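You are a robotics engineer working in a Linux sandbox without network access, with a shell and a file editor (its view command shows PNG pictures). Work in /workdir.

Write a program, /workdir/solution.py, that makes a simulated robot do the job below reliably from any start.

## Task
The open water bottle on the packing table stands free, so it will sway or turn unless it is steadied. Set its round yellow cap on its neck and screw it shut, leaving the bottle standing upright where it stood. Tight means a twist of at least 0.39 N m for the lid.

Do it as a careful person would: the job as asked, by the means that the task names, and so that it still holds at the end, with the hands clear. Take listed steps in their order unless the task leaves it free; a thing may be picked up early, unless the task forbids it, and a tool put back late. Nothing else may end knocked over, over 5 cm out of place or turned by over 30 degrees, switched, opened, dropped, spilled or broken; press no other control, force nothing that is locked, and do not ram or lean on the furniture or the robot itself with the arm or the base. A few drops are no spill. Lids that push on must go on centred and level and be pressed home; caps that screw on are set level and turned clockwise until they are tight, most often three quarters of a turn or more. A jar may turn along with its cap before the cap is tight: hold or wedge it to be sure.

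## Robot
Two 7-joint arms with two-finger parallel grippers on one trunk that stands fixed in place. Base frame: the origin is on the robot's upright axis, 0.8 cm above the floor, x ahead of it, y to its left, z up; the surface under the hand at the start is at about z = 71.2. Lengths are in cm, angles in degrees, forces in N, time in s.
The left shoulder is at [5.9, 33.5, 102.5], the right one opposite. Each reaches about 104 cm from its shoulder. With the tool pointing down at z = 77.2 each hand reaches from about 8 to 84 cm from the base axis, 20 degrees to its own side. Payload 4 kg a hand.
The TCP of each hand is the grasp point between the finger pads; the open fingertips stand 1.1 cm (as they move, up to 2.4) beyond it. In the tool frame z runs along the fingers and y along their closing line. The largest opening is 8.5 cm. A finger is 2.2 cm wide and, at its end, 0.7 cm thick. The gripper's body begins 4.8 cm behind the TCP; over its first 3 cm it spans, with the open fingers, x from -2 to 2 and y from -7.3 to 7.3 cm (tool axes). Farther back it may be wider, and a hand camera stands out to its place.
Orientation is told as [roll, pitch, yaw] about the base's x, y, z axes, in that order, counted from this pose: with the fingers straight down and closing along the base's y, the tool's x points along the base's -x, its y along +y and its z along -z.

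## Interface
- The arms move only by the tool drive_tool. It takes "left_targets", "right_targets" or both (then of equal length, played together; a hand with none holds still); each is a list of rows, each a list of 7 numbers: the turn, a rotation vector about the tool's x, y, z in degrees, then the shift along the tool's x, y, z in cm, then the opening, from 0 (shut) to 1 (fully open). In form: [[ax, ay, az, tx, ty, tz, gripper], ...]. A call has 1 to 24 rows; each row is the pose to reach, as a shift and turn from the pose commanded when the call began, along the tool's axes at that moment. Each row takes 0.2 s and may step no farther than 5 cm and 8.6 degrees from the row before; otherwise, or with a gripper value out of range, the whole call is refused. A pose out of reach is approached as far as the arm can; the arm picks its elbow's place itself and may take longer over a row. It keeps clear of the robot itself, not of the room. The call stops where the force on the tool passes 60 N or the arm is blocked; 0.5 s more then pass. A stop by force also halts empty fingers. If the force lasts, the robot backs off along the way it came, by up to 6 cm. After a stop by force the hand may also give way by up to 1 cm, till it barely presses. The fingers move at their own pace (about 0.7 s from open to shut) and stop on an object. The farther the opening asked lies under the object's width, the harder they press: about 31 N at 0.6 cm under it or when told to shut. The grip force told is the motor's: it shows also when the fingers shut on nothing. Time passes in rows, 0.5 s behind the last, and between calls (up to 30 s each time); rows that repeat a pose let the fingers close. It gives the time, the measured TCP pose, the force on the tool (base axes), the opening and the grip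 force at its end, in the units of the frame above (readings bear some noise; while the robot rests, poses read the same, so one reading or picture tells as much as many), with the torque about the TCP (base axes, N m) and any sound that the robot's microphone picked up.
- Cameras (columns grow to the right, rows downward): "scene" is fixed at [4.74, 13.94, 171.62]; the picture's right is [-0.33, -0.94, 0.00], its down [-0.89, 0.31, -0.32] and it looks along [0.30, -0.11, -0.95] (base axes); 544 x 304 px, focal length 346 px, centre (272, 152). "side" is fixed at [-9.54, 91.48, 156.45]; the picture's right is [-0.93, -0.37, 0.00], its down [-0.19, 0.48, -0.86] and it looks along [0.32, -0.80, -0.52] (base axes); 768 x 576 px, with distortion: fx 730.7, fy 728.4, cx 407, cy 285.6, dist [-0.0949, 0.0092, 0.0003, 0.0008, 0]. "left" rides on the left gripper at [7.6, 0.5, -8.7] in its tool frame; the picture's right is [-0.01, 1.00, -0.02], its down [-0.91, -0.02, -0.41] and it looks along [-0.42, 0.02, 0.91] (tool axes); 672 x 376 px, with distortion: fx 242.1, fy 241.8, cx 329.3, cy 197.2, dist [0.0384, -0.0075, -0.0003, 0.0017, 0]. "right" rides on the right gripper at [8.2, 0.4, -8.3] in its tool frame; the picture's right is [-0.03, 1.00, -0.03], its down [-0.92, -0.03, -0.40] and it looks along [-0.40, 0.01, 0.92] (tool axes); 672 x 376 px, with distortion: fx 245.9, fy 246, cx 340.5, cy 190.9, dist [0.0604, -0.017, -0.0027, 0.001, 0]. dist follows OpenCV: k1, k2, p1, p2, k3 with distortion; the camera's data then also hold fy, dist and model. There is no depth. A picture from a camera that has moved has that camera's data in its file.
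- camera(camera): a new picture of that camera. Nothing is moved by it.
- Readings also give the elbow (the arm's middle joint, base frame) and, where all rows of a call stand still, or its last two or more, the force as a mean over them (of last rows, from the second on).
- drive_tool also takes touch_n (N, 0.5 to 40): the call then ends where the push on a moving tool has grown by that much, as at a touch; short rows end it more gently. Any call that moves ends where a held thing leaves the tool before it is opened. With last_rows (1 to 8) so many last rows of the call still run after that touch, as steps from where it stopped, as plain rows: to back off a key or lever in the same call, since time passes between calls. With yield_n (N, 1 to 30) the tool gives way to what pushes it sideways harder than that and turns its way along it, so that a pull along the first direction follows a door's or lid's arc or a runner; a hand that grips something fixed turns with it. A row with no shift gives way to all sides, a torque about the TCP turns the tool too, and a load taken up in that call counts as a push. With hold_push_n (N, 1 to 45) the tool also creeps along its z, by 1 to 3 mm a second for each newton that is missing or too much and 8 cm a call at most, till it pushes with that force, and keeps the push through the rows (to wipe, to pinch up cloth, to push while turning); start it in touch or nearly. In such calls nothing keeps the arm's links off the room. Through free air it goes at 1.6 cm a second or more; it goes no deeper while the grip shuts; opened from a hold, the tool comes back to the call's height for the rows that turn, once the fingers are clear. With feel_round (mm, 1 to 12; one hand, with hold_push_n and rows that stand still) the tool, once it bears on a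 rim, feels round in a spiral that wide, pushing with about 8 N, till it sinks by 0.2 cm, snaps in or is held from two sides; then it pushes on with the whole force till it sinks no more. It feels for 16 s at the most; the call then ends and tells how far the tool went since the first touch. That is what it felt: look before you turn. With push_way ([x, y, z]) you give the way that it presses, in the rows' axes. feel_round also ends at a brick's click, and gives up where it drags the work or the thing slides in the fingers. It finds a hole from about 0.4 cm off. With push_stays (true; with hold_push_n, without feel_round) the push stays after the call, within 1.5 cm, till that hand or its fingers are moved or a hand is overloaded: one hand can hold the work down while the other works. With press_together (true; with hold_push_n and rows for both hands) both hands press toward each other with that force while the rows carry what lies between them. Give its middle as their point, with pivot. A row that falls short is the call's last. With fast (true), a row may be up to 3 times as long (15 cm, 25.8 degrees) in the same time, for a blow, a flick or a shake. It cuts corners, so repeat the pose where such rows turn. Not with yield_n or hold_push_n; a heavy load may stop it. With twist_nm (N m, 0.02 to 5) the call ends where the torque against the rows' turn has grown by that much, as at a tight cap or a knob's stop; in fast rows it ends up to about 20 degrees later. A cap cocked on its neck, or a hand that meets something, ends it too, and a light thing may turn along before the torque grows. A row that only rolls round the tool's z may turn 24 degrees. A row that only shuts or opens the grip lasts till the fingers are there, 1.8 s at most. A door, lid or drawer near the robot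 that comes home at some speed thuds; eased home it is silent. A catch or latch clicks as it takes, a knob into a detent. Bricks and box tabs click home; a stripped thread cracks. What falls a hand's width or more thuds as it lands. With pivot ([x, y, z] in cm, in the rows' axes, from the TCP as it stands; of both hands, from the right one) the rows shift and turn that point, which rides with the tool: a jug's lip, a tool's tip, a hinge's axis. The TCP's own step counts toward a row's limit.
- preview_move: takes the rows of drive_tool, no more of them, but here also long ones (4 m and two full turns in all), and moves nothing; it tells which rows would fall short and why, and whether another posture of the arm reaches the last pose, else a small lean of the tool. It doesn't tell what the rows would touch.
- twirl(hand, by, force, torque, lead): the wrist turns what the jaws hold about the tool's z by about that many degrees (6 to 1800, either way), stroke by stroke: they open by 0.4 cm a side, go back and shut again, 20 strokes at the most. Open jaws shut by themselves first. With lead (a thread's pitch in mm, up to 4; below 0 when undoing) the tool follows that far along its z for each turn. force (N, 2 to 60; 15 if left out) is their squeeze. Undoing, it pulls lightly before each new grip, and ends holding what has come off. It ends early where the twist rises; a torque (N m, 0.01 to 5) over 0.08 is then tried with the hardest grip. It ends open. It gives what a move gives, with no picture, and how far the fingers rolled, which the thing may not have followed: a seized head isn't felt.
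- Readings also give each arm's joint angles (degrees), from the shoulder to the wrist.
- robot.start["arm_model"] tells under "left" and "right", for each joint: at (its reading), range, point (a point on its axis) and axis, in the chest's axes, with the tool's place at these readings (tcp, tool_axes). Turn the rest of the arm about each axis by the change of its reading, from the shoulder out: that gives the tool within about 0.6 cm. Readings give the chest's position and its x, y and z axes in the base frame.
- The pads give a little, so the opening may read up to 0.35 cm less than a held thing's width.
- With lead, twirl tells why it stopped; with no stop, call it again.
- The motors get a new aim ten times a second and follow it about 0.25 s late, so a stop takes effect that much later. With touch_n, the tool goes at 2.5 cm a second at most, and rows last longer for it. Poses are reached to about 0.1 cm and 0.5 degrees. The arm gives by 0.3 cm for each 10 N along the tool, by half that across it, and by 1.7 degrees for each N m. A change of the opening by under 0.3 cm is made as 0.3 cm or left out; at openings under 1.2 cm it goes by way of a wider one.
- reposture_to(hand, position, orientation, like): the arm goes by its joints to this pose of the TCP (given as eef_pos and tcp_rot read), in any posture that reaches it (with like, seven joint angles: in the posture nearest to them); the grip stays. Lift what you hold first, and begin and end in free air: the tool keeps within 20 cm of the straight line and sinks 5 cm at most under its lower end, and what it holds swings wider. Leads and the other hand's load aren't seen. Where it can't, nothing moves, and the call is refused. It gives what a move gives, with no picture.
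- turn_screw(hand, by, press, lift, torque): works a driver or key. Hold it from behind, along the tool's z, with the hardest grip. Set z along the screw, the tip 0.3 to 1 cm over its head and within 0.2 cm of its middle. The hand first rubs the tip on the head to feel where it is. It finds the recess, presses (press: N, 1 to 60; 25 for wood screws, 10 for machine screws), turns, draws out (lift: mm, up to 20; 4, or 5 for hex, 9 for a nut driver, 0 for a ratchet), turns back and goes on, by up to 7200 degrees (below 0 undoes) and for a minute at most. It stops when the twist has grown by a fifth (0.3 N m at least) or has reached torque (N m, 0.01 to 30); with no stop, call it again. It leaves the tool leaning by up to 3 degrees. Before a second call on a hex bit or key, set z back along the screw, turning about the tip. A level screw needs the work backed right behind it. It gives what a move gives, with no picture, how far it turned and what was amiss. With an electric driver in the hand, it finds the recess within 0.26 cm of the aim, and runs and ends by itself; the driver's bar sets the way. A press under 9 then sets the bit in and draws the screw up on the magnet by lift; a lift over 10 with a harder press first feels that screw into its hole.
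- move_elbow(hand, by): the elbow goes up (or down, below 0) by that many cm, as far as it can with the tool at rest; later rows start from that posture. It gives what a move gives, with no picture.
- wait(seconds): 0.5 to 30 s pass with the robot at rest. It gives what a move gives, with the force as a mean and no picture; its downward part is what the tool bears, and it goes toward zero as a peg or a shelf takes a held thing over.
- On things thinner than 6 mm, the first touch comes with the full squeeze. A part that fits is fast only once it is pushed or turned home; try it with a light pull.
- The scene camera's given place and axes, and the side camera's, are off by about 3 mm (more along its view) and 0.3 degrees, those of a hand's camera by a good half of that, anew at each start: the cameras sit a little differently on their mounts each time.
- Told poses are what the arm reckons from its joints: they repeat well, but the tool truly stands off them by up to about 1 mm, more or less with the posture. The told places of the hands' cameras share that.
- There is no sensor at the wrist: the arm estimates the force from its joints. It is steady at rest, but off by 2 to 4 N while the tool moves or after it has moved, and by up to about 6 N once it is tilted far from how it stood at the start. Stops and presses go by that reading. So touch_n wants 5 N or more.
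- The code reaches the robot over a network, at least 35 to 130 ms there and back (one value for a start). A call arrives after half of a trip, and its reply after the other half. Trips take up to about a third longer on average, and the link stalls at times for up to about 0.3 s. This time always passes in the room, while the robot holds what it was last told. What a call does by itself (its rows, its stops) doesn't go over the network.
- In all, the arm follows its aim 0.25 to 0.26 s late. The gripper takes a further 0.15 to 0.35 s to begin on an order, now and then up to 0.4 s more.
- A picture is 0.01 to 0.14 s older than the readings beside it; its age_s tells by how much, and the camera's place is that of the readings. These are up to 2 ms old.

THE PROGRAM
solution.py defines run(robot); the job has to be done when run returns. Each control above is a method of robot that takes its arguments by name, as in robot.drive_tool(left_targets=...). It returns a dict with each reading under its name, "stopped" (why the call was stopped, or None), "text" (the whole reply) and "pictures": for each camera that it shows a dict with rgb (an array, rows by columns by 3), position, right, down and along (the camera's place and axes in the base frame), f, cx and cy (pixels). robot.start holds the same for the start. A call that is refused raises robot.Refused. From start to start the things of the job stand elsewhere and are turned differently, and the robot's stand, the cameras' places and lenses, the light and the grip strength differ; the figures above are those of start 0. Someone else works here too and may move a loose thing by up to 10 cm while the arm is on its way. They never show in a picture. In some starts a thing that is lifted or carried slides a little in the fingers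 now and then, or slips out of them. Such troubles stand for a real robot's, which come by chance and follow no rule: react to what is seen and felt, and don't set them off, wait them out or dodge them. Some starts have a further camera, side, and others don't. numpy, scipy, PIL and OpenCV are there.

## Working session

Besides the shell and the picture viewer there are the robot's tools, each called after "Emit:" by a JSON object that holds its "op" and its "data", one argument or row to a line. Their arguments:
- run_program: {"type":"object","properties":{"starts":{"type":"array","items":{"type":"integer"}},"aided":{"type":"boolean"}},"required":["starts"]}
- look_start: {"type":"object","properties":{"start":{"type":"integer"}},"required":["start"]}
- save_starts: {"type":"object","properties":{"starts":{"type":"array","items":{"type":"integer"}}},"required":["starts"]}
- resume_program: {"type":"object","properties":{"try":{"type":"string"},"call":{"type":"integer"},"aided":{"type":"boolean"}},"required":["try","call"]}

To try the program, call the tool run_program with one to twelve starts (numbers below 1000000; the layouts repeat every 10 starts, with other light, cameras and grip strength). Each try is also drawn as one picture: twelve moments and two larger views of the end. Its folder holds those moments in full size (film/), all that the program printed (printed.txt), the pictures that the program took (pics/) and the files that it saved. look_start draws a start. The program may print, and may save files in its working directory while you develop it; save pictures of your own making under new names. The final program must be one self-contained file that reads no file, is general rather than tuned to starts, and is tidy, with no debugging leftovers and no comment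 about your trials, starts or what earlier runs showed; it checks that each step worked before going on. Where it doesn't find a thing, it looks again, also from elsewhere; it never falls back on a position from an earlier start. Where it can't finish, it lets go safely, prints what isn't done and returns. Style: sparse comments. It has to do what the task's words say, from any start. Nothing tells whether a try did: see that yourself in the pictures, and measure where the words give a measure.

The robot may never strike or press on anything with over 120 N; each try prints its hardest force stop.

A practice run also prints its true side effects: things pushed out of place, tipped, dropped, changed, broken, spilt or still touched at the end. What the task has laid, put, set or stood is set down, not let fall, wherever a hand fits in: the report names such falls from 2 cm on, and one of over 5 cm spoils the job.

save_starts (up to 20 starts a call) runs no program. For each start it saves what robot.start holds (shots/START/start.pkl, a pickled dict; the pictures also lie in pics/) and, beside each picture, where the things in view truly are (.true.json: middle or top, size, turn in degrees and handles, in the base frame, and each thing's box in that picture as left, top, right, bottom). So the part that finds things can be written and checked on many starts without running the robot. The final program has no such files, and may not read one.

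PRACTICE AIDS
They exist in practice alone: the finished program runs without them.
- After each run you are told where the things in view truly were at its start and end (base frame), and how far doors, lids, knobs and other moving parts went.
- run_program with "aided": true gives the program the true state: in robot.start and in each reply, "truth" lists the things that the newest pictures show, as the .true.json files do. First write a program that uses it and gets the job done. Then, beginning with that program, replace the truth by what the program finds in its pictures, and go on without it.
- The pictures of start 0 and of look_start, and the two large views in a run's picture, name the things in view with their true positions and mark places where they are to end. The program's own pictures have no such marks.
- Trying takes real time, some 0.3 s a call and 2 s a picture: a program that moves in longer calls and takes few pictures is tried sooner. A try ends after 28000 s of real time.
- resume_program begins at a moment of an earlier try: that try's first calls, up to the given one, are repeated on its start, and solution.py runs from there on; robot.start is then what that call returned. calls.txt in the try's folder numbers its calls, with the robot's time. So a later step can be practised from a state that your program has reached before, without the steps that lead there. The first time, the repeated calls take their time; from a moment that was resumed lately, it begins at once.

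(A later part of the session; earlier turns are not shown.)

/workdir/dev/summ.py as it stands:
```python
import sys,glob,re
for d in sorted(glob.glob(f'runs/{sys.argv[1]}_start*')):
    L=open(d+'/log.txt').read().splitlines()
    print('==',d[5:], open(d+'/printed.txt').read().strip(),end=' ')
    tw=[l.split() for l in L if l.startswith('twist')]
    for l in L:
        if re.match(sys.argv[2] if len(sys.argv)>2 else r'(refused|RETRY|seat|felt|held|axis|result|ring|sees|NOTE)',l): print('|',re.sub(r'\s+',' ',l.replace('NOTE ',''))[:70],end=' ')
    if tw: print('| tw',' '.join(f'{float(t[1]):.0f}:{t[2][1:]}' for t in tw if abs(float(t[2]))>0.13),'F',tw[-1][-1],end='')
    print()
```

Emit:
{"op": "run_program", "data": {
  "starts": [100,101,102,103,104,105,106,107,108,109,110,111],
  "aided": true
}}

```text
start 100: the program ran to its end; ended at 127 s after 105 calls; force stops 0; side effects: none; picture: runs/040_start100/film.png
truly, at the start (base frame, cm): water bottle middle [26.2, 12.2, 82.7], turned 163.0 degrees; storage box rear latch middle [55.5, 18.5, 86.0], turned to 92.0 degrees (shut 0.0, open 120.0); sponge middle [46.3, 34.1, 73.7]; cotton swab middle [61.0, 29.4, 77.0], turned 117.0 degrees; cotton swab middle [63.0, 24.3, 76.9], turned 157.0 degrees; cotton swab middle [62.2, 27.9, 76.7], turned 93.0 degrees; cotton swab middle [61.3, 28.2, 76.2], turned -73.0 degrees; cotton swab middle [62.1, 27.3, 76.2], turned 116.0 degrees; cotton swab middle [59.2, 29.5, 74.8], turned 109.0 degrees; storage box middle [71.4, 32.5, 84.7], turned 110.0 degrees; lid middle [45.8, -10.4, 72.7], turned 139.0 degrees; cotton swab middle [61.5, 27.6, 75.3], turned 119.0 degrees; cotton swab middle [63.5, 28.6, 76.6], turned 149.0 degrees;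 cotton swab middle [58.5, 30.1, 74.1], turned 107.0 degrees; cotton swab middle [63.7, 28.2, 76.3], turned -104.0 degrees; cotton swab middle [63.9, 26.4, 76.1], turned 103.0 degrees
truly, at the end (base frame, cm): water bottle middle [26.3, 12.1, 82.7], turned 166.0 degrees; lid middle [26.3, 12.1, 93.1], turned -129.0 degrees; sponge middle [46.3, 34.1, 73.7]; storage box rear latch middle [55.5, 18.5, 86.0], turned to 92.0 degrees (shut 0.0, open 120.0); spare zip bag middle [52.0, 8.1, 72.4]; spare zip bag middle [51.9, 8.2, 72.1]; spare zip bag middle [51.7, 7.3, 72.2]; spare zip bag middle [51.8, 7.5, 72.3]; spare zip bag middle [52.2, 7.9, 72.3]; spare zip bag middle [52.3, 7.8, 72.1]; cotton swab middle [61.0, 29.4, 77.0], turned 117.0 degrees; cotton swab middle [62.2, 27.9, 76.7], turned 93.0 degrees; cotton swab middle [63.5, 28.6, 76.6], turned 149.0 degrees; cotton swab middle [63.7, 28.2, 76.3], turned -104.0 degrees; cotton swab middle [66.7, 30.0, 75.7], turned 172.0 degrees; cotton swab middle [67.4, 25.8, 75.2], turned 36.0 degrees
truly, parts that move: storage box rear latch turns from 0 (shut) to 120 (open) degrees: 92 at the start, 92 to 92 on the way, 92 at the end

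start 101: the program ran to its end; ended at 130 s after 106 calls; force stops 0; side effects: none; picture: runs/040_start101/film.png
truly, at the start (base frame, cm): water bottle middle [34.2, 18.3, 82.8], turned -6.0 degrees; storage box rear latch middle [64.7, 5.3, 86.1], turned to 92.0 degrees (shut 0.0, open 120.0); lid middle [44.7, -19.5, 72.8], turned 47.0 degrees; sponge middle [58.1, 18.4, 73.7]; cotton swab pack middle [66.4, -25.2, 78.4], turned 83.0 degrees; cotton swab pack middle [67.0, -17.8, 76.6], turned 85.0 degrees; spare zip bag middle [59.7, -5.4, 72.3]; spare zip bag middle [59.8, -5.2, 72.4]; spare zip bag middle [60.0, -4.7, 72.5]; card packing tray middle [67.5, 37.0, 75.1], turned 104.0 degrees; spare zip bag middle [60.2, -4.9, 72.3]; spare zip bag middle [59.9, -4.6, 72.2]; spare zip bag middle [60.3, -5.0, 72.1]; cotton swab pack middle [67.4, -17.5, 74.8], turned 85.0 degrees; cotton swab pack middle [68.5, -25.0, 76.6], turned 85.0 degrees; cotton swab middle [71.4, 15.5, 77.1], turned 111.0 degrees
truly, at the end (base frame, cm): water bottle middle [34.1, 18.0, 82.8], turned -6.0 degrees; lid middle [34.1, 18.0, 93.1], turned 151.0 degrees; sponge middle [58.1, 18.4, 73.7]; storage box rear latch middle [64.7, 5.3, 86.1], turned to 92.0 degrees (shut 0.0, open 120.0); card packing tray middle [67.5, 37.0, 75.1], turned 104.0 degrees; cotton swab middle [69.0, 16.5, 74.2], turned 101.0 degrees; cotton swab middle [69.7, 15.8, 74.9], turned 103.0 degrees; spare zip bag middle [60.0, -4.7, 72.5]; spare zip bag middle [59.9, -4.6, 72.2]; cotton swab middle [70.0, 15.9, 73.9], turned 83.0 degrees; cotton swab middle [71.4, 15.5, 77.1], turned 111.0 degrees; spare zip bag middle [59.8, -5.2, 72.4]; spare zip bag middle [59.7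, -5.4, 72.3]; spare zip bag middle [60.2, -4.9, 72.3]; cotton swab middle [71.1, 18.9, 73.4], turned 162.0 degrees; spare zip bag middle [60.3, -5.0, 72.1]
truly, parts that move: storage box rear latch turns from 0 (shut) to 120 (open) degrees: 92 at the start, 92 to 92 on the way, 92 at the end

start 102: the program ran to its end; ended at 104 s after 97 calls; force stops 0; side effects: water bottle/cap on the floor; box swab was pushed out of place; box swab was pushed out of place; box swab was pushed out of place; box swab was pushed out of place; box swab was pushed out of place; picture: runs/040_start102/film.png
truly, at the start (base frame, cm): water bottle middle [38.2, 30.0, 82.8], turned -159.0 degrees; lid middle [40.9, -9.2, 72.8], turned 51.0 degrees; storage box rear latch middle [61.4, 12.2, 86.1], turned to 92.0 degrees (shut 0.0, open 120.0); spare zip bag middle [56.5, 1.4, 72.3]; spare zip bag middle [56.6, 1.6, 72.4]; spare zip bag middle [56.9, 2.2, 72.5]; spare zip bag middle [57.0, 1.9, 72.4]; spare zip bag middle [56.8, 2.3, 72.3]; spare zip bag middle [57.1, 1.8, 72.2]; cotton swab pack middle [63.0, -11.3, 76.7], turned 85.0 degrees; cotton swab pack middle [63.4, -18.3, 78.5], turned 84.0 degrees; cotton swab pack middle [63.4, -11.1, 74.9], turned 85.0 degrees; cotton swab pack middle [65.6, -18.1, 76.7], turned 85.0 degrees; cotton swab pack middle [65.3, -10.2, 73.1], turned 85.0 degrees; cotton swab pack middle [66.2, -17.6, 74.9], turned 86.0 degrees; cotton swab pack middle [64.3, -24.3, 76.7], turned 87.0 degrees
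truly, at the end (base frame, cm): water bottle middle [38.3, 30.0, 82.8], turned -159.0 degrees; sponge middle [53.8, 31.3, 73.8]; card packing tray middle [64.7, 45.1, 75.2], turned 87.0 degrees; storage box rear latch middle [63.0, 12.2, 86.1], turned to 92.0 degrees (shut 0.0, open 120.0); cotton swab middle [66.4, 23.4, 73.8], turned 95.0 degrees; cotton swab middle [67.0, 22.6, 74.8], turned 99.0 degrees; cotton swab middle [67.6, 22.9, 74.7], turned 101.0 degrees; cotton swab middle [67.5, 22.8, 73.9], turned 83.0 degrees; cotton swab middle [68.2, 23.2, 74.3], turned 98.0 degrees; cotton swab middle [69.8, 25.1, 74.4], turned -159.0 degrees; cotton swab middle [68.9, 23.0, 73.8], turned -108.0 degrees; cotton swab middle [69.1, 23.8, 73.1], turned 86.0 degrees; cotton swab middle [68.8, 21.6, 74.8], turned 111.0 degrees; cotton swab middle [69.0, 21.8, 75.1], turned -74.0 degrees; cotton swab middle [70.9, 27.4, 73.4], turned -171.0 degrees; cotton swab middle [69.5, 21.5, 75.6], turned 83.0 degrees
truly, parts that move: storage box rear latch turns from 0 (shut) to 120 (open) degrees: 92 at the start, 92 to 92 on the way, 92 at the end
Not done: the cap isn't screwed tight, because the cap lies where the hand can't take it.

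start 103: the program ran to its end; ended at 140 s after 107 calls; force stops 0; side effects: none; picture: runs/040_start103/film.png
truly, at the start (base frame, cm): water bottle middle [53.8, 15.4, 82.0], turned -174.0 degrees
truly, at the end (base frame, cm): water bottle middle [53.8, 15.4, 82.0], turned -173.0 degrees; lid middle [53.8, 15.4, 92.3], turned -153.0 degrees; sponge middle [69.1, 29.5, 72.9]; storage box rear latch middle [79.3, 16.3, 85.3], turned to 92.0 degrees (shut 0.0, open 120.0); cotton swab middle [81.5, 28.1, 73.4], turned 111.0 degrees; cotton swab middle [82.3, 27.5, 74.1], turned 113.0 degrees; cotton swab middle [82.7, 27.6, 73.1], turned 93.0 degrees; spare zip bag middle [76.5, 5.6, 71.7]; spare zip bag middle [76.4, 5.7, 71.4]; cotton swab middle [84.1, 27.5, 76.3], turned 121.0 degrees; spare zip bag middle [76.3, 4.8, 71.5]; spare zip bag middle [76.4, 5.0, 71.6]; spare zip bag middle [76.7, 5.5, 71.5]; cotton swab middle [83.2, 30.8, 72.6], turned 172.0 degrees; spare zip bag middle [76.9, 5.4, 71.3]; cotton swab middle [83.8, 28.0, 73.6], turned 114.0 degrees
truly, parts that move: storage box rear latch turns from 0 (shut) to 120 (open) degrees: 92 at the start, 92 to 92 on the way, 92 at the end

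start 104: the program ran to its end; ended at 156 s after 128 calls; force stops 0; side effects: none; picture: runs/040_start104/film.png
truly, at the start (base frame, cm): water bottle middle [50.1, 17.3, 82.4], turned 15.0 degrees; storage box rear latch middle [62.8, 10.7, 85.7], turned to 92.0 degrees (shut 0.0, open 120.0); sponge middle [57.4, 26.4, 73.4]; lid middle [38.9, -13.3, 72.4], turned 33.0 degrees; cotton swab pack middle [64.2, -13.1, 76.3], turned 89.0 degrees; cotton swab pack middle [64.3, -19.9, 78.1], turned 83.0 degrees; cotton swab middle [69.5, 20.8, 76.8], turned 111.0 degrees; cotton swab middle [67.8, 21.2, 74.6], turned 102.0 degrees; cotton swab middle [69.7, 19.6, 75.9], turned -79.0 degrees; spare zip bag middle [57.7, 0.0, 71.9]; spare zip bag middle [57.8, 0.1, 72.0]; cotton swab middle [70.5, 19.2, 76.5], turned 86.0 degrees; cotton swab middle [67.1, 21.8, 73.8], turned 100.0 degrees; spare zip bag middle [58.1, 0.7, 72.1]; spare zip bag middle [58.2, 0.5, 72.0]; cotton swab pack middle [64.5, -12.7, 74.5], turned 89.0 degrees
truly, at the end (base frame, cm): water bottle middle [50.3, 17.3, 82.4], turned 12.0 degrees; lid middle [50.3, 17.3, 92.8], turned 115.0 degrees; sponge middle [57.4, 26.4, 73.4]; storage box rear latch middle [62.8, 10.7, 85.7], turned to 92.0 degrees (shut 0.0, open 120.0); cotton swab middle [67.1, 21.8, 73.8], turned 100.0 degrees; cotton swab middle [67.8, 21.2, 74.6], turned 102.0 degrees; cotton swab middle [68.1, 21.2, 73.5], turned 83.0 degrees; cotton swab middle [69.5, 20.8, 76.8], turned 111.0 degrees; cotton swab middle [69.2, 24.3, 73.1], turned 161.0 degrees; cotton swab middle [69.3, 21.4, 74.1], turned 104.0 degrees; cotton swab middle [69.2, 22.2, 72.7], turned 85.0 degrees; cotton swab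 middle [69.3, 21.6, 73.5], turned -104.0 degrees; cotton swab middle [69.7, 19.6, 75.9], turned -79.0 degrees; cotton swab middle [69.8, 19.0, 75.0], turned 112.0 degrees; cotton swab middle [70.5, 19.2, 76.5], turned 86.0 degrees; cotton swab middle [70.8, 23.0, 74.3], turned -162.0 degrees
truly, parts that move: storage box rear latch turns from 0 (shut) to 120 (open) degrees: 92 at the start, 92 to 92 on the way, 92 at the end

start 105: the program ran to its end; ended at 191 s after 135 calls; force stops 0; side effects: none; picture: runs/040_start105/film.png
truly, at the start (base frame, cm): water bottle middle [74.5, 14.9, 83.4], turned -31.0 degrees
truly, at the end (base frame, cm): water bottle middle [74.7, 15.1, 83.4], turned -35.0 degrees; lid middle [74.7, 15.1, 93.7], turned -129.0 degrees; sponge middle [85.1, 19.7, 74.3]; storage box rear latch middle [94.0, 3.6, 86.7], turned to 92.0 degrees (shut 0.0, open 120.0); card packing tray middle [97.0, 36.6, 75.7], turned 87.0 degrees; cotton swab middle [98.0, 14.8, 74.8], turned 102.0 degrees; cotton swab middle [98.7, 14.2, 75.5], turned 104.0 degrees; cotton swab middle [99.1, 14.2, 74.5], turned 84.0 degrees; cotton swab middle [100.1, 17.3, 74.0], turned 163.0 degrees; cotton swab middle [100.5, 13.9, 77.7], turned 112.0 degrees; cotton swab middle [100.1, 15.3, 73.7], turned 87.0 degrees; cotton swab middle [100.3, 14.5, 75.0], turned 105.0 degrees; cotton swab middle [100.3, 14.6, 74.4], turned -103.0 degrees; cotton swab middle [100.7, 12.7, 76.8], turned -78.0 degrees; cotton swab middle [101.5, 12.2, 77.4], turned 87.0 degrees; cotton swab middle [101.8, 16.1, 75.2], turned -161.0 degrees
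truly, parts that move: storage box rear latch turns from 0 (shut) to 120 (open) degrees: 92 at the start, 92 to 92 on the way, 92 at the end
Not confirmed: the bottle isn't seen standing capped in its place.

start 106: the program ran to its end; ended at 137 s after 108 calls; force stops 0; side effects: none; picture: runs/040_start106/film.png
truly, at the start (base frame, cm): water bottle middle [37.2, -4.0, 83.1], turned -140.0 degrees; storage box rear latch middle [60.0, 9.3, 86.4], turned to 92.0 degrees (shut 0.0, open 120.0); cotton swab pack middle [61.8, -21.2, 78.8], turned 84.0 degrees; lid middle [46.6, -11.1, 73.1], turned 137.0 degrees; cotton swab pack middle [62.6, -27.2, 77.0], turned 87.0 degrees; cotton swab pack middle [61.5, -38.6, 78.8], turned 87.0 degrees; cotton swab pack middle [61.7, -33.3, 77.0], turned 87.0 degrees; cotton swab pack middle [63.9, -21.0, 77.0], turned 85.0 degrees; cotton swab pack middle [63.3, -14.5, 77.0], turned 84.0 degrees
truly, at the end (base frame, cm): water bottle middle [37.2, -4.1, 83.1], turned -139.0 degrees; lid middle [37.2, -4.1, 93.5], turned -126.0 degrees; storage box rear latch middle [60.0, 9.3, 86.4], turned to 92.0 degrees (shut 0.0, open 120.0); spare zip bag middle [55.3, -0.7, 72.8]; spare zip bag middle [55.0, -1.5, 72.6]; spare zip bag middle [55.3, -0.6, 72.6]; spare zip bag middle [55.1, -1.3, 72.7]; sponge middle [51.4, 23.4, 74.1]; spare zip bag middle [55.5, -0.9, 72.7]; spare zip bag middle [55.6, -1.0, 72.5]; cotton swab middle [67.0, 11.9, 74.1], turned 108.0 degrees; cotton swab middle [67.9, 9.8, 75.5], turned 99.0 degrees; cotton swab middle [68.1, 11.2, 75.0], turned 75.0 degrees; cotton swab middle [68.6, 10.0, 75.7], turned 142.0 degrees; cotton swab middle [68.8, 11.0, 74.4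], turned 105.0 degrees; cotton swab middle [69.4, 10.1, 76.0], turned 127.0 degrees
truly, parts that move: storage box rear latch turns from 0 (shut) to 120 (open) degrees: 92 at the start, 92 to 92 on the way, 92 at the end

start 107: the program ran to its end; ended at 169 s after 142 calls; force stops 0; side effects: none; picture: runs/040_start107/film.png
truly, at the start (base frame, cm): water bottle middle [72.1, 8.0, 83.1], turned -121.0 degrees
truly, at the end (base frame, cm): water bottle middle [72.3, 8.2, 83.1], turned -124.0 degrees; lid middle [72.3, 8.2, 93.5], turned -178.0 degrees; sponge middle [81.5, 31.1, 74.1], turned 85.0 degrees; storage box rear latch middle [91.9, 16.4, 86.5], turned to 92.0 degrees (shut 0.0, open 120.0); spare zip bag middle [88.8, 5.8, 72.9]; spare zip bag middle [88.7, 5.9, 72.6]; spare zip bag middle [88.5, 5.0, 72.6]; spare zip bag middle [88.6, 5.2, 72.8]; spare zip bag middle [89.0, 5.6, 72.7]; spare zip bag middle [89.1, 5.5, 72.5]; cotton swab middle [94.5, 28.1, 74.6], turned 109.0 degrees; cotton swab middle [95.3, 27.5, 75.3], turned 111.0 degrees; cotton swab middle [95.7, 27.6, 74.3], turned 91.0 degrees; cotton swab middle [97.1, 27.4, 77.5], turned 119.0 degrees; cotton swab middle [97.4, 26.3, 76.6], turned -71.0 degrees; cotton swab middle [97.6, 25.6, 75.7], turned 121.0 degrees
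truly, parts that move: storage box rear latch turns from 0 (shut) to 120 (open) degrees: 92 at the start, 92 to 92 on the way, 92 at the end

start 108: the program ran to its end; ended at 128 s after 107 calls; force stops 0; side effects: none; picture: runs/040_start108/film.png
truly, at the start (base frame, cm): water bottle middle [47.7, 5.2, 83.1], turned -152.0 degrees; storage box rear latch middle [62.6, 22.6, 86.4], turned to 92.0 degrees (shut 0.0, open 120.0); lid middle [54.2, -3.2, 73.1], turned 84.0 degrees; cotton swab pack middle [68.0, -7.6, 78.7], turned 90.0 degrees; cotton swab pack middle [69.7, -24.9, 78.7], turned 93.0 degrees; cotton swab pack middle [69.5, -13.4, 76.9], turned 93.0 degrees; cotton swab pack middle [69.4, -19.5, 76.9], turned 93.0 degrees; cotton swab pack middle [70.1, -7.1, 76.9], turned 92.0 degrees; cotton swab pack middle [70.2, -18.9, 75.1], turned 93.0 degrees; cotton swab pack middle [70.9, -25.6, 76.9], turned 93.0 degrees; cotton swab pack middle [68.7, -0.6, 76.9], turned 91.0 degrees; cotton swab pack middle [70.8, -12.7, 75.1], turned 93.0 degrees; cotton swab pack middle [70.7, -6.6, 75.1], turned 93.0 degrees; cotton swab pack middle [69.0, -0.3, 75.1], turned 91.0 degrees; cotton swab pack middle [71.2, -17.8, 73.3], turned 93.0 degrees; cotton swab pack middle [71.9, -24.9, 75.1], turned 93.0 degrees
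truly, at the end (base frame, cm): water bottle middle [47.6, 5.1, 83.1], turned -152.0 degrees; lid middle [47.6, 5.1, 93.4], turned -153.0 degrees; spare zip bag middle [59.2, 12.1, 72.8]; spare zip bag middle [58.9, 11.3, 72.6]; spare zip bag middle [59.1, 12.2, 72.5]; spare zip bag middle [59.0, 11.5, 72.7]; spare zip bag middle [59.4, 11.9, 72.6]; storage box rear latch middle [62.6, 22.6, 86.4], turned to 92.0 degrees (shut 0.0, open 120.0); spare zip bag middle [59.5, 11.8, 72.5]; sponge middle [51.6, 43.1, 74.1]; cotton swab middle [71.5, 12.8, 72.7], turned 120.0 degrees; cotton swab pack middle [68.7, -0.6, 76.9], turned 91.0 degrees; cotton swab pack middle [69.0, -0.3, 75.1], turned 91.0 degrees; cotton swab pack middle [68.0, -7.6, 78.7], turned 90.0 degrees; cotton swab pack middle [70.8, 0.8, 73.3], turned 91.0 degrees; cotton swab pack middle [70.1, -7.1, 76.9], turned 92.0 degrees
truly, parts that move: storage box rear latch turns from 0 (shut) to 120 (open) degrees: 92 at the start, 92 to 92 on the way, 92 at the end

start 109: the program ran to its end; ended at 68 s after 52 calls; force stops 0; side effects: none; picture: runs/040_start109/film.png
truly, at the start (base frame, cm): water bottle middle [68.2, 7.2, 83.4], turned 65.0 degrees
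truly, at the end (base frame, cm): water bottle middle [68.2, 7.1, 83.4], turned 66.0 degrees; sponge middle [86.9, 30.3, 74.4]; storage box rear latch middle [97.3, 13.3, 86.8], turned to 92.0 degrees (shut 0.0, open 120.0); cotton swab pack middle [104.5, -16.5, 79.1], turned 94.0 degrees; spare zip bag middle [94.3, 1.8, 72.9]; spare zip bag middle [94.4, 2.0, 73.1]; spare zip bag middle [94.5, 2.6, 73.2]; cotton swab pack middle [104.8, -9.5, 77.3], turned 94.0 degrees; spare zip bag middle [94.8, 2.4, 73.0]; spare zip bag middle [94.4, 2.7, 72.9]; spare zip bag middle [94.9, 2.3, 72.8]; cotton swab pack middle [105.1, -9.2, 75.5], turned 94.0 degrees; cotton swab pack middle [106.6, -15.9, 77.3], turned 95.0 degrees; cotton swab middle [99.5, 25.0, 74.9], turned 111.0 degrees; cotton swab pack middle [106.4, -22.2, 77.3], turned 97.0 degrees; cotton swab middle [100.3, 24.5, 75.6], turned 113.0 degrees
truly, parts that move: storage box rear latch turns from 0 (shut) to 120 (open) degrees: 92 at the start, 92 to 92 on the way, 92 at the end
Not done: the cap isn't screwed tight, because the cap lies where the hand can't take it.

start 110: the program ran to its end; ended at 128 s after 106 calls; force stops 0; side effects: none; picture: runs/040_start110/film.png
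truly, at the start (base frame, cm): water bottle middle [26.2, 12.2, 83.4], turned 163.0 degrees; storage box rear latch middle [55.5, 18.6, 86.7], turned to 92.0 degrees (shut 0.0, open 120.0); cotton swab pack middle [60.7, -11.6, 79.0], turned 90.0 degrees; lid middle [45.8, -10.4, 73.4], turned 139.0 degrees; cotton swab pack middle [62.1, -17.5, 77.2], turned 93.0 degrees; cotton swab pack middle [62.8, -11.1, 77.2], turned 91.0 degrees; cotton swab pack middle [61.4, -4.7, 77.2], turned 90.0 degrees; cotton swab pack middle [62.0, -23.6, 77.2], turned 93.0 degrees; cotton swab pack middle [62.3, -28.9, 79.0], turned 93.0 degrees; cotton swab pack middle [63.4, -16.8, 75.4], turned 93.0 degrees; cotton swab pack middle [63.4, -10.6, 75.4], turned 92.0 degrees; cotton swab pack middle [61.8, -4.4, 75.4], turned 90.0 degrees; cotton swab pack middle [62.8, -22.9, 75.4], turned 93.0 degrees; cotton swab pack middle [63.5, -29.7, 77.2], turned 93.0 degrees; cotton swab pack middle [64.4, -9.5, 73.6], turned 92.0 degrees; cotton swab pack middle [63.8, -21.9, 73.6], turned 93.0 degrees
truly, at the end (base frame, cm): water bottle middle [26.3, 12.1, 83.4], turned 165.0 degrees; lid middle [26.3, 12.1, 93.7], turned -128.0 degrees; storage box rear latch middle [55.5, 18.6, 86.7], turned to 92.0 degrees (shut 0.0, open 120.0); spare zip bag middle [52.0, 8.1, 73.1]; spare zip bag middle [51.9, 8.2, 72.8]; spare zip bag middle [51.7, 7.3, 72.8]; spare zip bag middle [51.8, 7.5, 73.0]; spare zip bag middle [52.2, 7.9, 72.9]; spare zip bag middle [52.3, 7.8, 72.7]
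truly, parts that move: storage box rear latch turns from 0 (shut) to 120 (open) degrees: 92 at the start, 92 to 92 on the way, 92 at the end

start 111: the program ran to its end; ended at 137 s after 117 calls; force stops 0; side effects: none; picture: runs/040_start111/film.png
truly, at the start (base frame, cm): water bottle middle [34.2, 18.3, 82.0], turned -6.0 degrees; storage box rear latch middle [64.7, 5.3, 85.3], turned to 92.0 degrees (shut 0.0, open 120.0); lid middle [44.7, -19.5, 72.0], turned 47.0 degrees; spare zip bag middle [59.8, -5.2, 71.6]; spare zip bag middle [59.7, -5.4, 71.5]; spare zip bag middle [60.0, -4.7, 71.7]; spare zip bag middle [60.2, -4.9, 71.5]; spare zip bag middle [59.9, -4.6, 71.4]; sponge middle [58.1, 18.4, 72.9]; spare zip bag middle [60.3, -5.0, 71.3]; cotton swab pack middle [67.0, -17.8, 75.8], turned 85.0 degrees; cotton swab pack middle [66.4, -25.2, 77.6], turned 83.0 degrees; cotton swab pack middle [67.4, -17.5, 74.0], turned 85.0 degrees; card packing tray middle [67.5, 37.0, 74.3], turned 104.0 degrees; cotton swab pack middle [68.5, -25.0, 75.8], turned 85.0 degrees
truly, at the end (base frame, cm): water bottle middle [34.3, 18.2, 82.0], turned -26.0 degrees; lid middle [34.3, 18.2, 92.3], turned 133.0 degrees; sponge middle [58.1, 18.4, 72.9]; storage box rear latch middle [64.7, 5.3, 85.3], turned to 92.0 degrees (shut 0.0, open 120.0); card packing tray middle [67.5, 37.0, 74.3], turned 104.0 degrees; cotton swab middle [69.0, 16.5, 73.4], turned 101.0 degrees; cotton swab middle [69.7, 15.8, 74.1], turned 103.0 degrees; spare zip bag middle [60.0, -4.7, 71.7]; cotton swab middle [71.4, 15.5, 76.3], turned 111.0 degrees; spare zip bag middle [59.9, -4.6, 71.4]; cotton swab middle [70.0, 15.9, 73.1], turned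 83.0 degrees; spare zip bag middle [59.8, -5.2, 71.6]; spare zip bag middle [59.7, -5.4, 71.5]; spare zip bag middle [60.2, -4.9, 71.5]; cotton swab middle [71.1, 18.9, 72.6], turned 162.0 degrees; spare zip bag middle [60.3, -5.0, 71.3]
truly, parts that move: storage box rear latch turns from 0 (shut) to 120 (open) degrees: 92 at the start, 92 to 92 on the way, 92 at the end
```

```bash
cd /workdir && python dev/summ.py 040 '(RETRY|seat|felt|held|result|plan|NOTE tight)' | cut -c1-420; echo; grep -v '^   ' runs/040_start102/log.txt | cut -c1-200; echo; grep -v '^   ' runs/040_start109/log.txt | cut -c1-200
```

```text
== 040_start100  | plan [ 3.57 19.74 30.28 0. ] 30.28 | held [0.05 0. 0.33] | seat [ 0.01 0.02 -0.11] True | tight 268.0 0.59 | result [ 0.33 -1. 0. ] 0.76837194 0.9856291 | tw 250:.18 253:.29 256:.35 259:.41 262:.53 265:.59 268:.65 F 17.6
== 040_start101  | plan [ 3.57 29.66 19.4 0. ] 19.4 | held [0.16 0.06 0.19] | seat [-0.06 -0.04 0.07] True | tight 268.0 0.59 | result [ 0.33 -2. 0. ] 0.72039807 0.97721356 | tw 250:.29 253:.29 256:.41 259:.47 262:.53 265:.59 268:.65 F 16.0
== 040_start102 Not done: the cap isn't screwed tight, because the cap lies where the hand can't take it. | plan [ 3.27 30. 34.85 10. ] 34.85 | RETRY the cap isn't in the fingers | plan [ 3.09 9.51 49.05 16. ] 49.05 | held [0.02 0.02 0.04] | RETRY the cap isn't in the fingers 
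== 040_start103  | plan [ 3.45 23.31 16.53 4. ] 16.53 | held [-0.03 0.04 0.03] | seat [ 0.02 -0.07 0.03] True | tight 265.0 0.65 | result [ 0. -0.17 0. ] 0.97919047 0.8622976 | tw 250:.29 253:.35 256:.47 259:.53 262:.65 265:.71 F 16.6
== 040_start104  | plan [ 3.51 20.44 31.93 2. ] 31.93 | RETRY the cap isn't in the fingers | plan [ 3.51 20.66 31.68 2. ] 31.68 | held [ 0. -0.01 0.04] | seat [-0.03 -0. -0.07] True | tight 268.0 0.59 | result [ 0.5 -0.5 0. ] 0.7617444 0.94367474 | tw 250:.24 253:.35 256:.35 259:.41 262:.53 265:.59 268:.71 F 14.1
== 040_start105 Not confirmed: the bottle isn't seen standing capped in its place. | plan [ 2.45 18.32 16.27 34. ] 16.27 | held [-0.01 -0.02 0.12] | seat [-0.02 0. 0.67] True | felt [-1.68 -0.38 0.63] None | held [ 0.01 -0.05 0.13] | seat [0.07 0.07 0.01] True | tight 271.0 0.53 | result [0. 0.17 0. ] 0.8511534 0.0 | tw 250:.35 253:.35 256:.41 259:.47 262:.53 265:.65 268:.47 271:.41 F 18.8
== 040_start106  | plan [3.47 2.88 8.27 0. ] 28.27 | held [0.11 0.06 0.06] | seat [-0.05 -0.04 -0.04] True | tight 268.0 0.65 | result [ 0. -0.17 0. ] 0.907253 0.87055284 | tw 250:.24 253:.29 256:.35 259:.47 262:.53 265:.65 268:.71 F 14.5
== 040_start107  | plan [ 2.81 9.99 17.31 22. ] 17.31 | RETRY the cap isn't in the fingers | plan [ 2.43 12.59 17.01 38. ] 17.01 | held [-0.03 0.16 -0.46] | seat [-0.06 0.02 0.68] True | felt [-1.45 -0.1 0.71] stopped in row 2 (right hand): it sank and bear | held [-0.03 0.05 -0.3 ] | seat [-0. -0.1 0.27] True | tight 268.0 0.47 | result [0.17 0.5 0. ] 0.98065615 0.9442053 | tw 250:.24 253:.35 256:.41 259:.47 262:.47
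== 040_start108  | plan [ 3.32 2.72 -17.96 0. ] 32.04 | held [0.1 0.1 0.23] | seat [-0.03 -0.03 0.04] True | tight 265.0 0.59 | result [0.17 0. 0. ] 0.95248866 0.91271883 | tw 250:.24 253:.35 256:.41 259:.53 262:.59 265:.65 F 15.4
== 040_start109 Not done: the cap isn't screwed tight, because the cap lies where the hand can't take it. | plan [ 2.79 13.15 17.37 26. ] 17.37 | RETRY the cap isn't in the fingers 
== 040_start110  | plan [ 3.57 19.07 30.28 0. ] 30.28 | held [0.05 0.03 0.31] | seat [ 0.03 0.01 -0.04] True | tight 268.0 0.59 | result [ 0.17 -0.17 0. ] 0.93663555 0.9898475 | tw 210:.18 256:.41 259:.41 262:.53 265:.59 268:.65 F 14.2
== 040_start111  | plan [ 3.57 29.02 20.38 0. ] 20.38 | held [0.02 0.03 0.13] | seat [-0.02 0.02 0.06] True | tight 286.0 0.41 | result [ 0.17 -0.17 0. ] 0.95257944 0.9796631 | tw 250:.18 253:.29 256:.29 259:.35 262:.41 265:.41 268:.35 271:.29 274:.24 277:.18 283:.41 286:.59 F 12.9

posture 6.7 right [ 50.01 -19.99 111.99] [ 11.   -1.5   5.4 104.7 -22.   47.7  40. ] None
posture 18.7 left [ 41.99  45.96 112.98] [ -53.2   32.1    1.    83.1  131.  -113.8  -46.8] None
pic 1 left hold_bottle [([38.2, 30.0, 82.8], -159.0, 0), ([40.9, -9.2, 72.8], 51.0, 0)]
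pic 2 left look_all [([38.2, 30.0, 82.8], -159.0, 0), ([40.9, -9.2, 72.8], 51.0, 0)]
pic 3 right look_all [([38.2, 30.0, 82.8], -159.0, 0), ([40.9, -9.2, 72.8], 51.0, 0)]
pic 4 scene look_all [([38.2, 30.0, 82.8], -159.0, 0), ([40.9, -9.2, 72.8], 51.0, 0)]
pic 5 left find_bottle [([38.2, 30.0, 82.8], -159.0, 0), ([40.9, -9.2, 72.8], 51.0, 0)]
find_bottle [38.27 30.13 92.7 ] 3.0440357 [38.27 29.97 92.7 ] 0.9264867
pic 6 left approach_bottle [([38.2, 30.0, 82.8], -159.0, 0), ([40.9, -9.2, 72.8], 51.0, 0)]
approach 17 [38.42 29.95 92.11] 0.9753427
pic 7 left approach_bottle [([38.2, 30.0, 82.8], -159.0, 0)]
approach 10 [38.28 30.   92.13] 0.96396375
pic 8 left approach_bottle [([38.2, 30.0, 82.8], -159.0, 0)]
approach 5 [38.21 29.98 92.1 ] 0.7804897
pic 9 left look_all [([38.3, 30.0, 82.8], -159.0, 0)]
pic 10 right look_all [([38.3, 30.0, 82.8], -159.0, 0)]
pic 11 scene look_all [([38.3, 30.0, 82.8], -159.0, 0)]
find_cap [40.8  -9.2  72.75] 2.2180374
plan [ 3.27 30.   34.85 10.  ] 34.85
pic 12 right sight_cap [([38.3, 30.0, 82.8], -159.0, 0), ([40.9, -9.2, 72.8], 51.0, 0)]
sight [40.79 -9.01 72.75] 0.87533945 0.19
NOTE sides (4, -4) 1.5
pic 13 right sight_cap [([38.3, 30.0, 82.8], -159.0, 0), ([40.9, -9.2, 72.8], 51.0, 0)]
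sight [40.83 -9.23 72.75] 0.8877461 0.22
pic 14 right sight_cap [([38.3, 30.0, 82.8], -159.0, 0), ([40.9, -9.2, 72.8], 51.0, 0)]
sight [40.85 -9.18 72.75] 0.8785268 0.17
pic 15 right sight_cap [([38.3, 30.0, 82.8], -159.0, 0), ([40.9, -9.2, 72.8], 51.0, 0)]
sight [40.85 -9.18 72.75] 0.92453676 0.03
sees_higher -0.09 spread [-0.05  0.08 -0.01]
pic 16 right sight_cap [([38.3, 30.0, 82.8], -159.0, 0), ([40.9, -9.2, 72.8], 51.0, 0)]
sight [40.92 -9.12 72.84] 0.9294059 0.11
pic 17 right sight_cap [([38.3, 30.0, 82.8], -159.0, 0), ([40.9, -9.1, 72.8], 51.0, 0)]
sight [40.87 -9.06 72.84] 0.9075879 0.08
NOTE in_hand [-0.23 -0.17  1.94] [-0.1  -0.2   1.93]
RETRY the cap isn't in the fingers
pic 18 left look_all [([38.3, 30.0, 82.8], -159.0, 0), ([59.0, 27.1, 72.8], 51.0, 0)]
pic 19 right look_all [([38.3, 30.0, 82.8], -159.0, 0), ([59.0, 27.1, 72.8], 51.0, 0)]
pic 20 scene look_all [([38.3, 30.0, 82.8], -159.0, 0), ([59.0, 27.1, 72.8], 51.0, 0)]
find_cap [36.2  41.6  72.84] 0.35789979
pic 21 left look_all [([38.3, 30.0, 82.8], -159.0, 0), ([59.0, 27.1, 72.8], 51.0, 0)]
pic 22 right look_all [([38.3, 30.0, 82.8], -159.0, 0), ([59.0, 27.1, 72.8], 51.0, 0)]
pic 23 scene look_all [([38.3, 30.0, 82.8], -159.0, 0), ([59.0, 27.1, 72.8], 51.0, 0)]
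find_cap [ 26.2  -22.8   72.84] 0.5379659
pic 24 left look_all [([38.3, 30.0, 82.8], -159.0, 0), ([59.0, 27.1, 72.8], 51.0, 0)]
pic 25 right look_all [([38.3, 30.0, 82.8], -159.0, 0), ([59.0, 27.1, 72.8], 51.0, 0)]
pic 26 scene look_all [([38.3, 30.0, 82.8], -159.0, 0), ([59.0, 27.1, 72.8], 51.0, 0)]
find_cap [58.4  27.   72.84] 0.8076955
plan [ 3.09  9.51 49.05 16.  ] 49.05
pic 27 right sight_cap [([38.3, 30.0, 82.8], -159.0, 0), ([59.0, 27.1, 72.8], 51.0, 0)]
sight [58.89 27.22 72.84] 0.86341184 0.54
NOTE sides (4, -4) 1.5
pic 28 right sight_cap [([38.3, 30.0, 82.8], -159.0, 0), ([59.0, 27.1, 72.8], 51.0, 0)]
sight [58.98 27.04 72.84] 0.887181 0.2
pic 29 right sight_cap [([38.3, 30.0, 82.8], -159.0, 0), ([59.0, 27.1, 72.8], 51.0, 0)]
sight [59.11 26.98 72.84] 0.85905445 0.32
pic 30 right sight_cap [([38.3, 30.0, 82.8], -159.0, 0), ([59.0, 27.1, 72.8], 51.0, 0)]
sight [58.99 27.11 72.84] 0.95615184 0.11
sees_higher -0.55 spread [-0.04  0.14 -0.01]
pic 31 right sight_cap [([38.3, 30.0, 82.8], -159.0, 0), ([59.0, 27.1, 72.8], 51.0, 0)]
sight [59.09 27.24 73.4 ] 0.95098644 0.23
pic 32 right sight_cap [([38.3, 30.0, 82.8], -159.0, 0), ([59.1, 27.2, 72.9], 50.0, 4)]
sight [59.17 27.35 73.4 ] 0.9494519 0.15
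NOTE in_hand [-0.22 -0.08  2.36] [-0.39 -0.16  2.95]
pic 33 right locate_neck [([38.3, 30.0, 82.8], -159.0, 0), ([35.8, 24.2, 95.6], 29.0, 4)]
pic 34 right locate_neck [([38.3, 30.0, 82.8], -159.0, 0), ([32.0, 31.4, 95.3], 29.0, 4)]
ring [38.24 30.07 92.19] [0.05 0.15 0.01] [0.57 0.55]
pic 35 right sight_cap [([38.3, 30.0, 82.8], -159.0, 0), ([32.0, 31.4, 95.3], 29.0, 4)]
sight [32.03 31.45 95.18] 0.9855682 0.01
held [0.02 0.02 0.04]
RETRY the cap isn't in the fingers
pic 36 left look_all [([38.3, 30.0, 82.8], -159.0, 0), ([35.2, 33.6, 85.4], 92.0, 170)]
pic 37 right look_all [([38.3, 30.0, 82.8], -159.0, 0), ([35.2, 33.6, 85.4], 92.0, 171)]
pic 38 scene look_all [([38.3, 30.0, 82.8], -159.0, 0), ([35.2, 33.6, 85.4], 92.0, 171)]
find_cap [106.8   12.8   72.84] 0.2716662
pic 39 left look_all [([38.3, 30.0, 82.8], -159.0, 0), ([35.2, 33.6, 85.4], 92.0, 171)]
pic 40 right look_all [([38.3, 30.0, 82.8], -159.0, 0), ([35.2, 33.6, 85.4], 92.0, 171)]
pic 41 scene look_all [([38.3, 30.0, 82.8], -159.0, 0), ([35.2, 33.6, 85.4], 92.0, 170)]
find_cap [33.8  33.2  72.84] 0.9123553

posture 7.5 right [ 50.   -20.02 112.01] [-13.7  -0.9 -18.4 104.  -23.3  48.1  41.5] None
posture 22.4 left [ 41.99  46.01 113.04] [ -52.9   32.     1.8   83.3  130.7 -113.9  -46.4] None
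pic 1 left hold_bottle [([68.2, 7.2, 83.4], 65.0, 0)]
pic 2 left look_all [([68.2, 7.2, 83.4], 65.0, 0)]
pic 3 right look_all [([68.2, 7.2, 83.4], 65.0, 0)]
pic 4 scene look_all [([68.2, 7.2, 83.4], 65.0, 0)]
pic 5 left find_bottle [([68.2, 7.2, 83.4], 65.0, 0)]
find_bottle [68.4  7.2 93. ] 2.640032 [68.23  7.2  93.  ] 0.8790556
pic 6 left approach_bottle [([68.2, 7.2, 83.4], 65.0, 0), ([86.9, -8.1, 73.4], 62.0, 0)]
approach 17 [68.15  7.33 92.92] 0.96919376
pic 7 left approach_bottle [([68.2, 7.2, 83.4], 65.0, 0), ([86.9, -8.1, 73.4], 62.0, 0)]
approach 10 [68.08  7.36 92.96] 0.9860983
pic 8 left approach_bottle [([68.2, 7.2, 83.4], 65.0, 0), ([86.9, -8.1, 73.4], 62.0, 0)]
approach 5 [68.08  7.32 92.93] 0.8604009
pic 9 left look_all [([68.2, 7.1, 83.5], 66.0, 0), ([86.9, -8.1, 73.4], 62.0, 0)]
pic 10 right look_all [([68.2, 7.1, 83.5], 66.0, 0), ([86.9, -8.1, 73.4], 62.0, 0)]
pic 11 scene look_all [([68.2, 7.1, 83.5], 66.0, 0), ([86.9, -8.1, 73.4], 62.0, 0)]
find_cap [86.8  -8.2  73.58] 2.0538712
plan [ 2.79 13.15 17.37 26.  ] 17.37
pic 12 right sight_cap [([68.2, 7.1, 83.5], 66.0, 0), ([86.9, -8.1, 73.4], 62.0, 0)]
sight [87.15 -7.92 73.58] 0.7948748 0.44
NOTE sides (4, -4) 1.5
pic 13 right sight_cap [([68.2, 7.1, 83.5], 66.0, 0), ([86.9, -8.1, 73.4], 62.0, 0)]
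sight [86.98 -8.21 73.58] 0.7779249 0.34
pic 14 right sight_cap [([68.2, 7.1, 83.5], 66.0, 0), ([86.9, -8.1, 73.4], 62.0, 0)]
sight [86.96 -8.05 73.58] 0.7815755 0.23
pic 15 right sight_cap [([68.2, 7.1, 83.5], 66.0, 0), ([86.9, -8.1, 73.4], 62.0, 0)]
sight [87.02 -8.08 73.58] 0.86195594 0.07
sees_higher 0.11 spread [-0.03  0.12 -0.01]
pic 16 right sight_cap [([68.2, 7.1, 83.5], 66.0, 0), ([86.9, -8.1, 73.4], 62.0, 0)]
sight [86.99 -8.14 73.47] 0.8577469 0.02
pic 17 right sight_cap [([68.2, 7.1, 83.5], 66.0, 0), ([86.9, -8.1, 73.5], 62.0, 0)]
sight [87.04 -8.07 73.47] 0.80963576 0.08
NOTE in_hand [-0.51  0.    2.05] [-0.51  0.02  2.06]
RETRY the cap isn't in the fingers
pic 18 left look_all []
pic 19 right look_all [([68.2, 7.1, 83.5], 66.0, 0)]
pic 20 scene look_all [([68.2, 7.1, 83.5], 66.0, 0)]
find_cap [106.8   -2.8   73.47] 1.3088787
```

View /workdir/runs/040_start102/film.png

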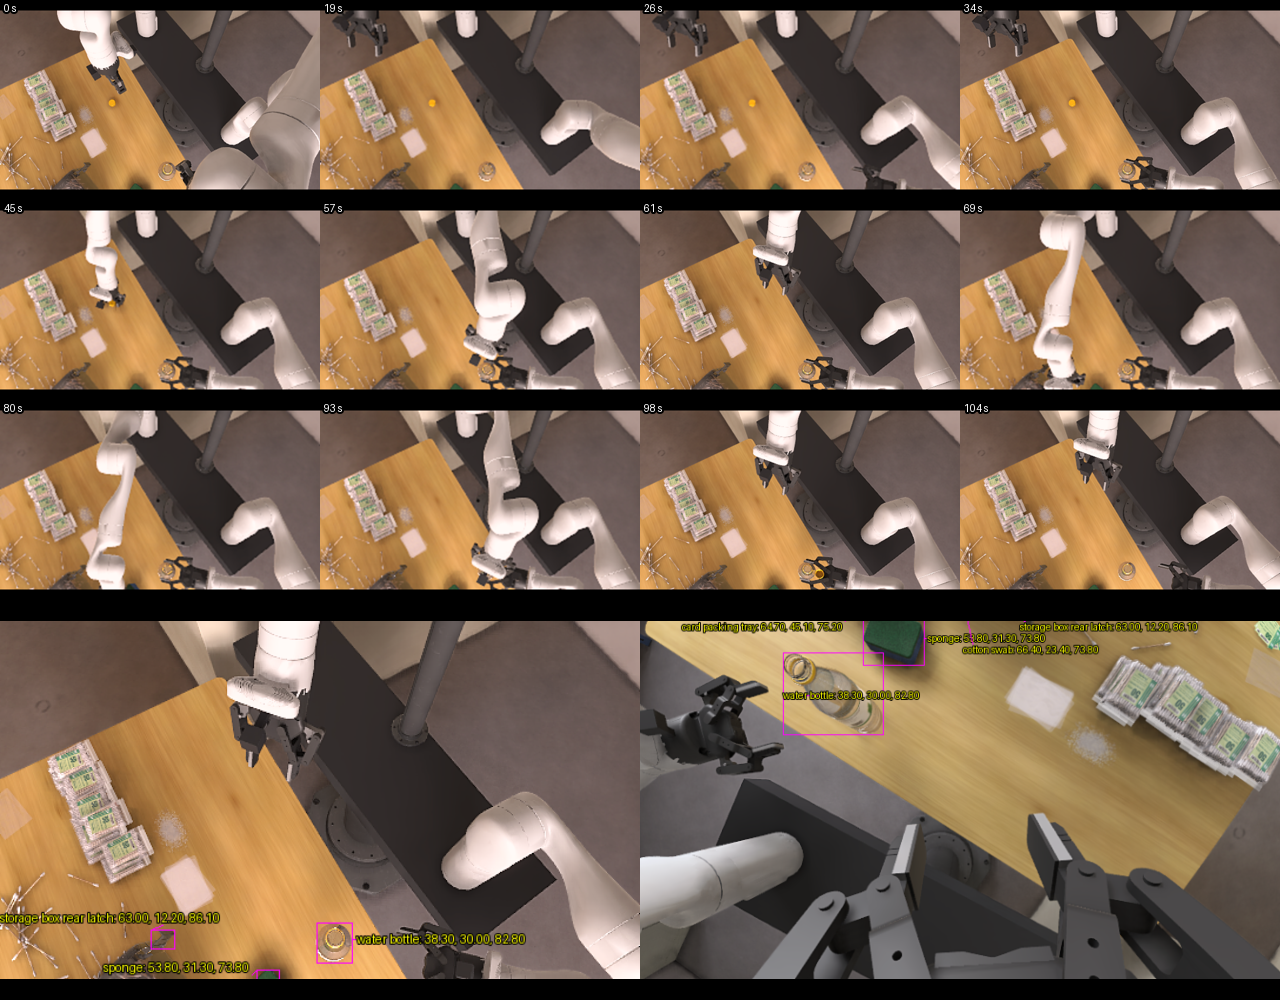

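```bash
cd /workdir && for s in 102 104 107 109; do echo == $s; grep -B7 -A3 'RETRY' runs/040_start$s/log.txt | cut -c1-230; done
```

```text
== 102
pic 17 right sight_cap [([38.3, 30.0, 82.8], -159.0, 0), ([40.9, -9.1, 72.8], 51.0, 0)]
sight [40.87 -9.06 72.84] 0.9075879 0.08
NOTE in_hand [-0.23 -0.17  1.94] [-0.1  -0.2   1.93]
    49.1 r [40.6  -9.29 76.89] e 0.11 o 3.15 26.5 [33, 36, -2, 122, 3, 12, -2] 
    51.4 r [40.69 -9.23 99.23] e 0.11 o 3.15 26.6 [30, 12, -4, 105, 1, 54, 0] 
    53.2 r [38.04  7.48 98.53] e 16.74 o 0.0 15.6 [50, 25, -6, 87, 8, 60, -27] stopped in row 7 (right hand): the held thing left the tool; the comma
    55.2 r [35.49 24.03 98.21] e 0.04 o 0.0 15.4 [64, 43, -4, 55, 10, 74, -41] 
RETRY the cap isn't in the fingers
    56.7 r [35.49 24.01 98.21] e 0.02 o 5.47 0.1 [64, 43, -4, 55, 10, 74, -41] 
    57.7 r [ 35.21  23.87 100.19] e 0.04 o 5.47 0.0 [64, 42, -4, 53, 10, 77, -40] 
    58.5 r [ 35.21  23.87 100.18] e 0.01 o 5.47 0.1 [64, 42, -4, 53, 10, 77, -40] 
--
ring [38.24 30.07 92.19] [0.05 0.15 0.01] [0.57 0.55]
pic 35 right sight_cap [([38.3, 30.0, 82.8], -159.0, 0), ([32.0, 31.4, 95.3], 29.0, 4)]
sight [32.03 31.45 95.18] 0.9855682 0.01
held [0.02 0.02 0.04]
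    89.9 r [37.29 30.01 97.95] e 0.65 o 0.0 21.4 [69, 50, 3, 43, 8, 75, -41] stopped in row 3 (right hand): the held thing left the tool; the comma
    90.6 r [37.89 29.75 97.83] e 0.03 o 0.0 21.7 [68, 50, 3, 43, 8, 74, -40] 
    91.6 r [37.86 29.82 97.07] e 0.08 o 0.0 21.4 [69, 50, 3, 45, 8, 72, -40] 
RETRY the cap isn't in the fingers
    93.2 r [37.85 29.8  97.03] e 0.05 o 5.57 0.0 [69, 50, 3, 45, 8, 73, -40] 
    94.1 r [37.38 29.53 98.95] e 0.03 o 5.57 0.1 [69, 49, 3, 44, 8, 75, -40] 
    94.9 r [37.38 29.54 99.18] e 0.02 o 5.57 0.1 [69, 49, 3, 43, 8, 75, -40] 
== 104
    52.5 r [ 39.02 -13.27  74.28] e 0.02 o 3.13 34.3 [27, 40, -5, 120, 10, 18, -8] 
pic 17 right sight_cap [([50.3, 17.3, 82.4], 14.0, 0), ([38.9, -13.3, 72.4], 33.0, 0)]
sight [ 39.15 -13.17  72.41] 0.63424814 0.03
NOTE in_hand [-0.06 -0.04  1.87] [-0.16 -0.02  2.19]
    53.8 r [ 38.96 -13.17  76.35] e 0.08 o 3.13 0.2 [27, 37, -6, 120, 9, 22, -8] 
    55.2 r [ 38.98 -13.22  86.28] e 12.48 o 0.0 25.2 [24, 24, -9, 115, 6, 39, -5] stopped in row 4 (right hand): the held thing left the tool; the comma
    56.9 r [ 38.96 -13.2   98.78] e 0.03 o 0.0 25.5 [22, 13, -11, 103, 3, 62, -2] 
RETRY the cap isn't in the fingers
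    58.3 r [ 38.96 -13.2   98.75] e 0.03 o 5.55 0.1 [22, 13, -11, 103, 3, 62, -2] 
    59.3 r [ 38.9  -13.22 100.75] e 0.01 o 5.55 0.0 [22, 12, -11, 101, 3, 66, -2] 
    60.2 r [ 38.91 -13.21 100.8 ] e 0.05 o 5.55 0.2 [22, 12, -11, 101, 3, 66, -2] 
== 107
    53.4 r [81.88 -9.66 75.3 ] e 0.03 o 3.12 32.8 [17, 70, 0, 45, -1, 44, 1] 
pic 19 right sight_cap [([72.2, 8.0, 83.2], -120.0, 0), ([82.2, -9.5, 73.2], 102.0, 0)]
sight [82.12 -9.36 73.24] 0.99145156 0.27
NOTE in_hand [-0.44 -0.24  2.04] [-0.43 -0.21  2.  ]
    54.7 r [81.83 -9.74 77.4 ] e 0.09 o 3.12 32.1 [17, 68, 0, 46, -1, 45, 1] 
    56.7 r [ 80.96 -10.    95.36] e 4.23 o 0.8 2.3 [17, 57, 0, 34, -1, 66, 0] stopped in row 7 (right hand): the held thing left the tool; the comma
    57.6 r [ 80.84 -10.03  99.52] e 0.07 o 0.0 26.6 [17, 58, 0, 26, -1, 74, 1] 
RETRY the cap isn't in the fingers
    59.2 r [ 80.83 -10.05  99.6 ] e 0.08 o 5.55 0.1 [17, 58, 0, 26, -1, 74, 1] 
    60.2 r [ 80.1  -10.24 101.41] e 0.07 o 5.55 0.1 [17, 56, 0, 27, -1, 76, 1] 
    60.9 r [ 80.11 -10.24 101.41] e 0.01 o 5.55 0.1 [17, 56, 0, 26, -1, 76, 1] 
== 109
    54.5 r [86.61 -8.18 75.54] e 0.05 o 3.12 44.1 [16, 76, -4, 30, 5, 48, -1] 
pic 17 right sight_cap [([68.2, 7.1, 83.5], 66.0, 0), ([86.9, -8.1, 73.5], 62.0, 0)]
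sight [87.04 -8.07 73.47] 0.80963576 0.08
NOTE in_hand [-0.51  0.    2.05] [-0.51  0.02  2.06]
    55.8 r [86.66 -8.26 77.58] e 0.05 o 3.12 43.9 [16, 75, -5, 31, 5, 49, -1] 
    58.0 r [82.81 -9.34 99.83] e 0.19 o 0.0 33.6 [16, 58, -5, 27, 4, 69, -1] stopped in row 8 (right hand): the held thing left the tool; the comma
    58.8 r [83.01 -9.44 99.82] e 0.05 o 0.0 35.7 [16, 58, -5, 27, 4, 69, 0] 
RETRY the cap isn't in the fingers
    60.3 r [83.01 -9.46 99.8 ] e 0.03 o 5.55 0.0 [16, 58, -5, 27, 4, 69, 0] 
    61.5 r [ 82.16  -9.72 101.62] e 0.03 o 5.55 0.1 [16, 56, -5, 28, 4, 70, -1] 
    62.2 r [ 82.17  -9.7  101.6 ] e 0.03 o 5.55 0.0 [16, 56, -5, 28, 4, 70, -1] 
```

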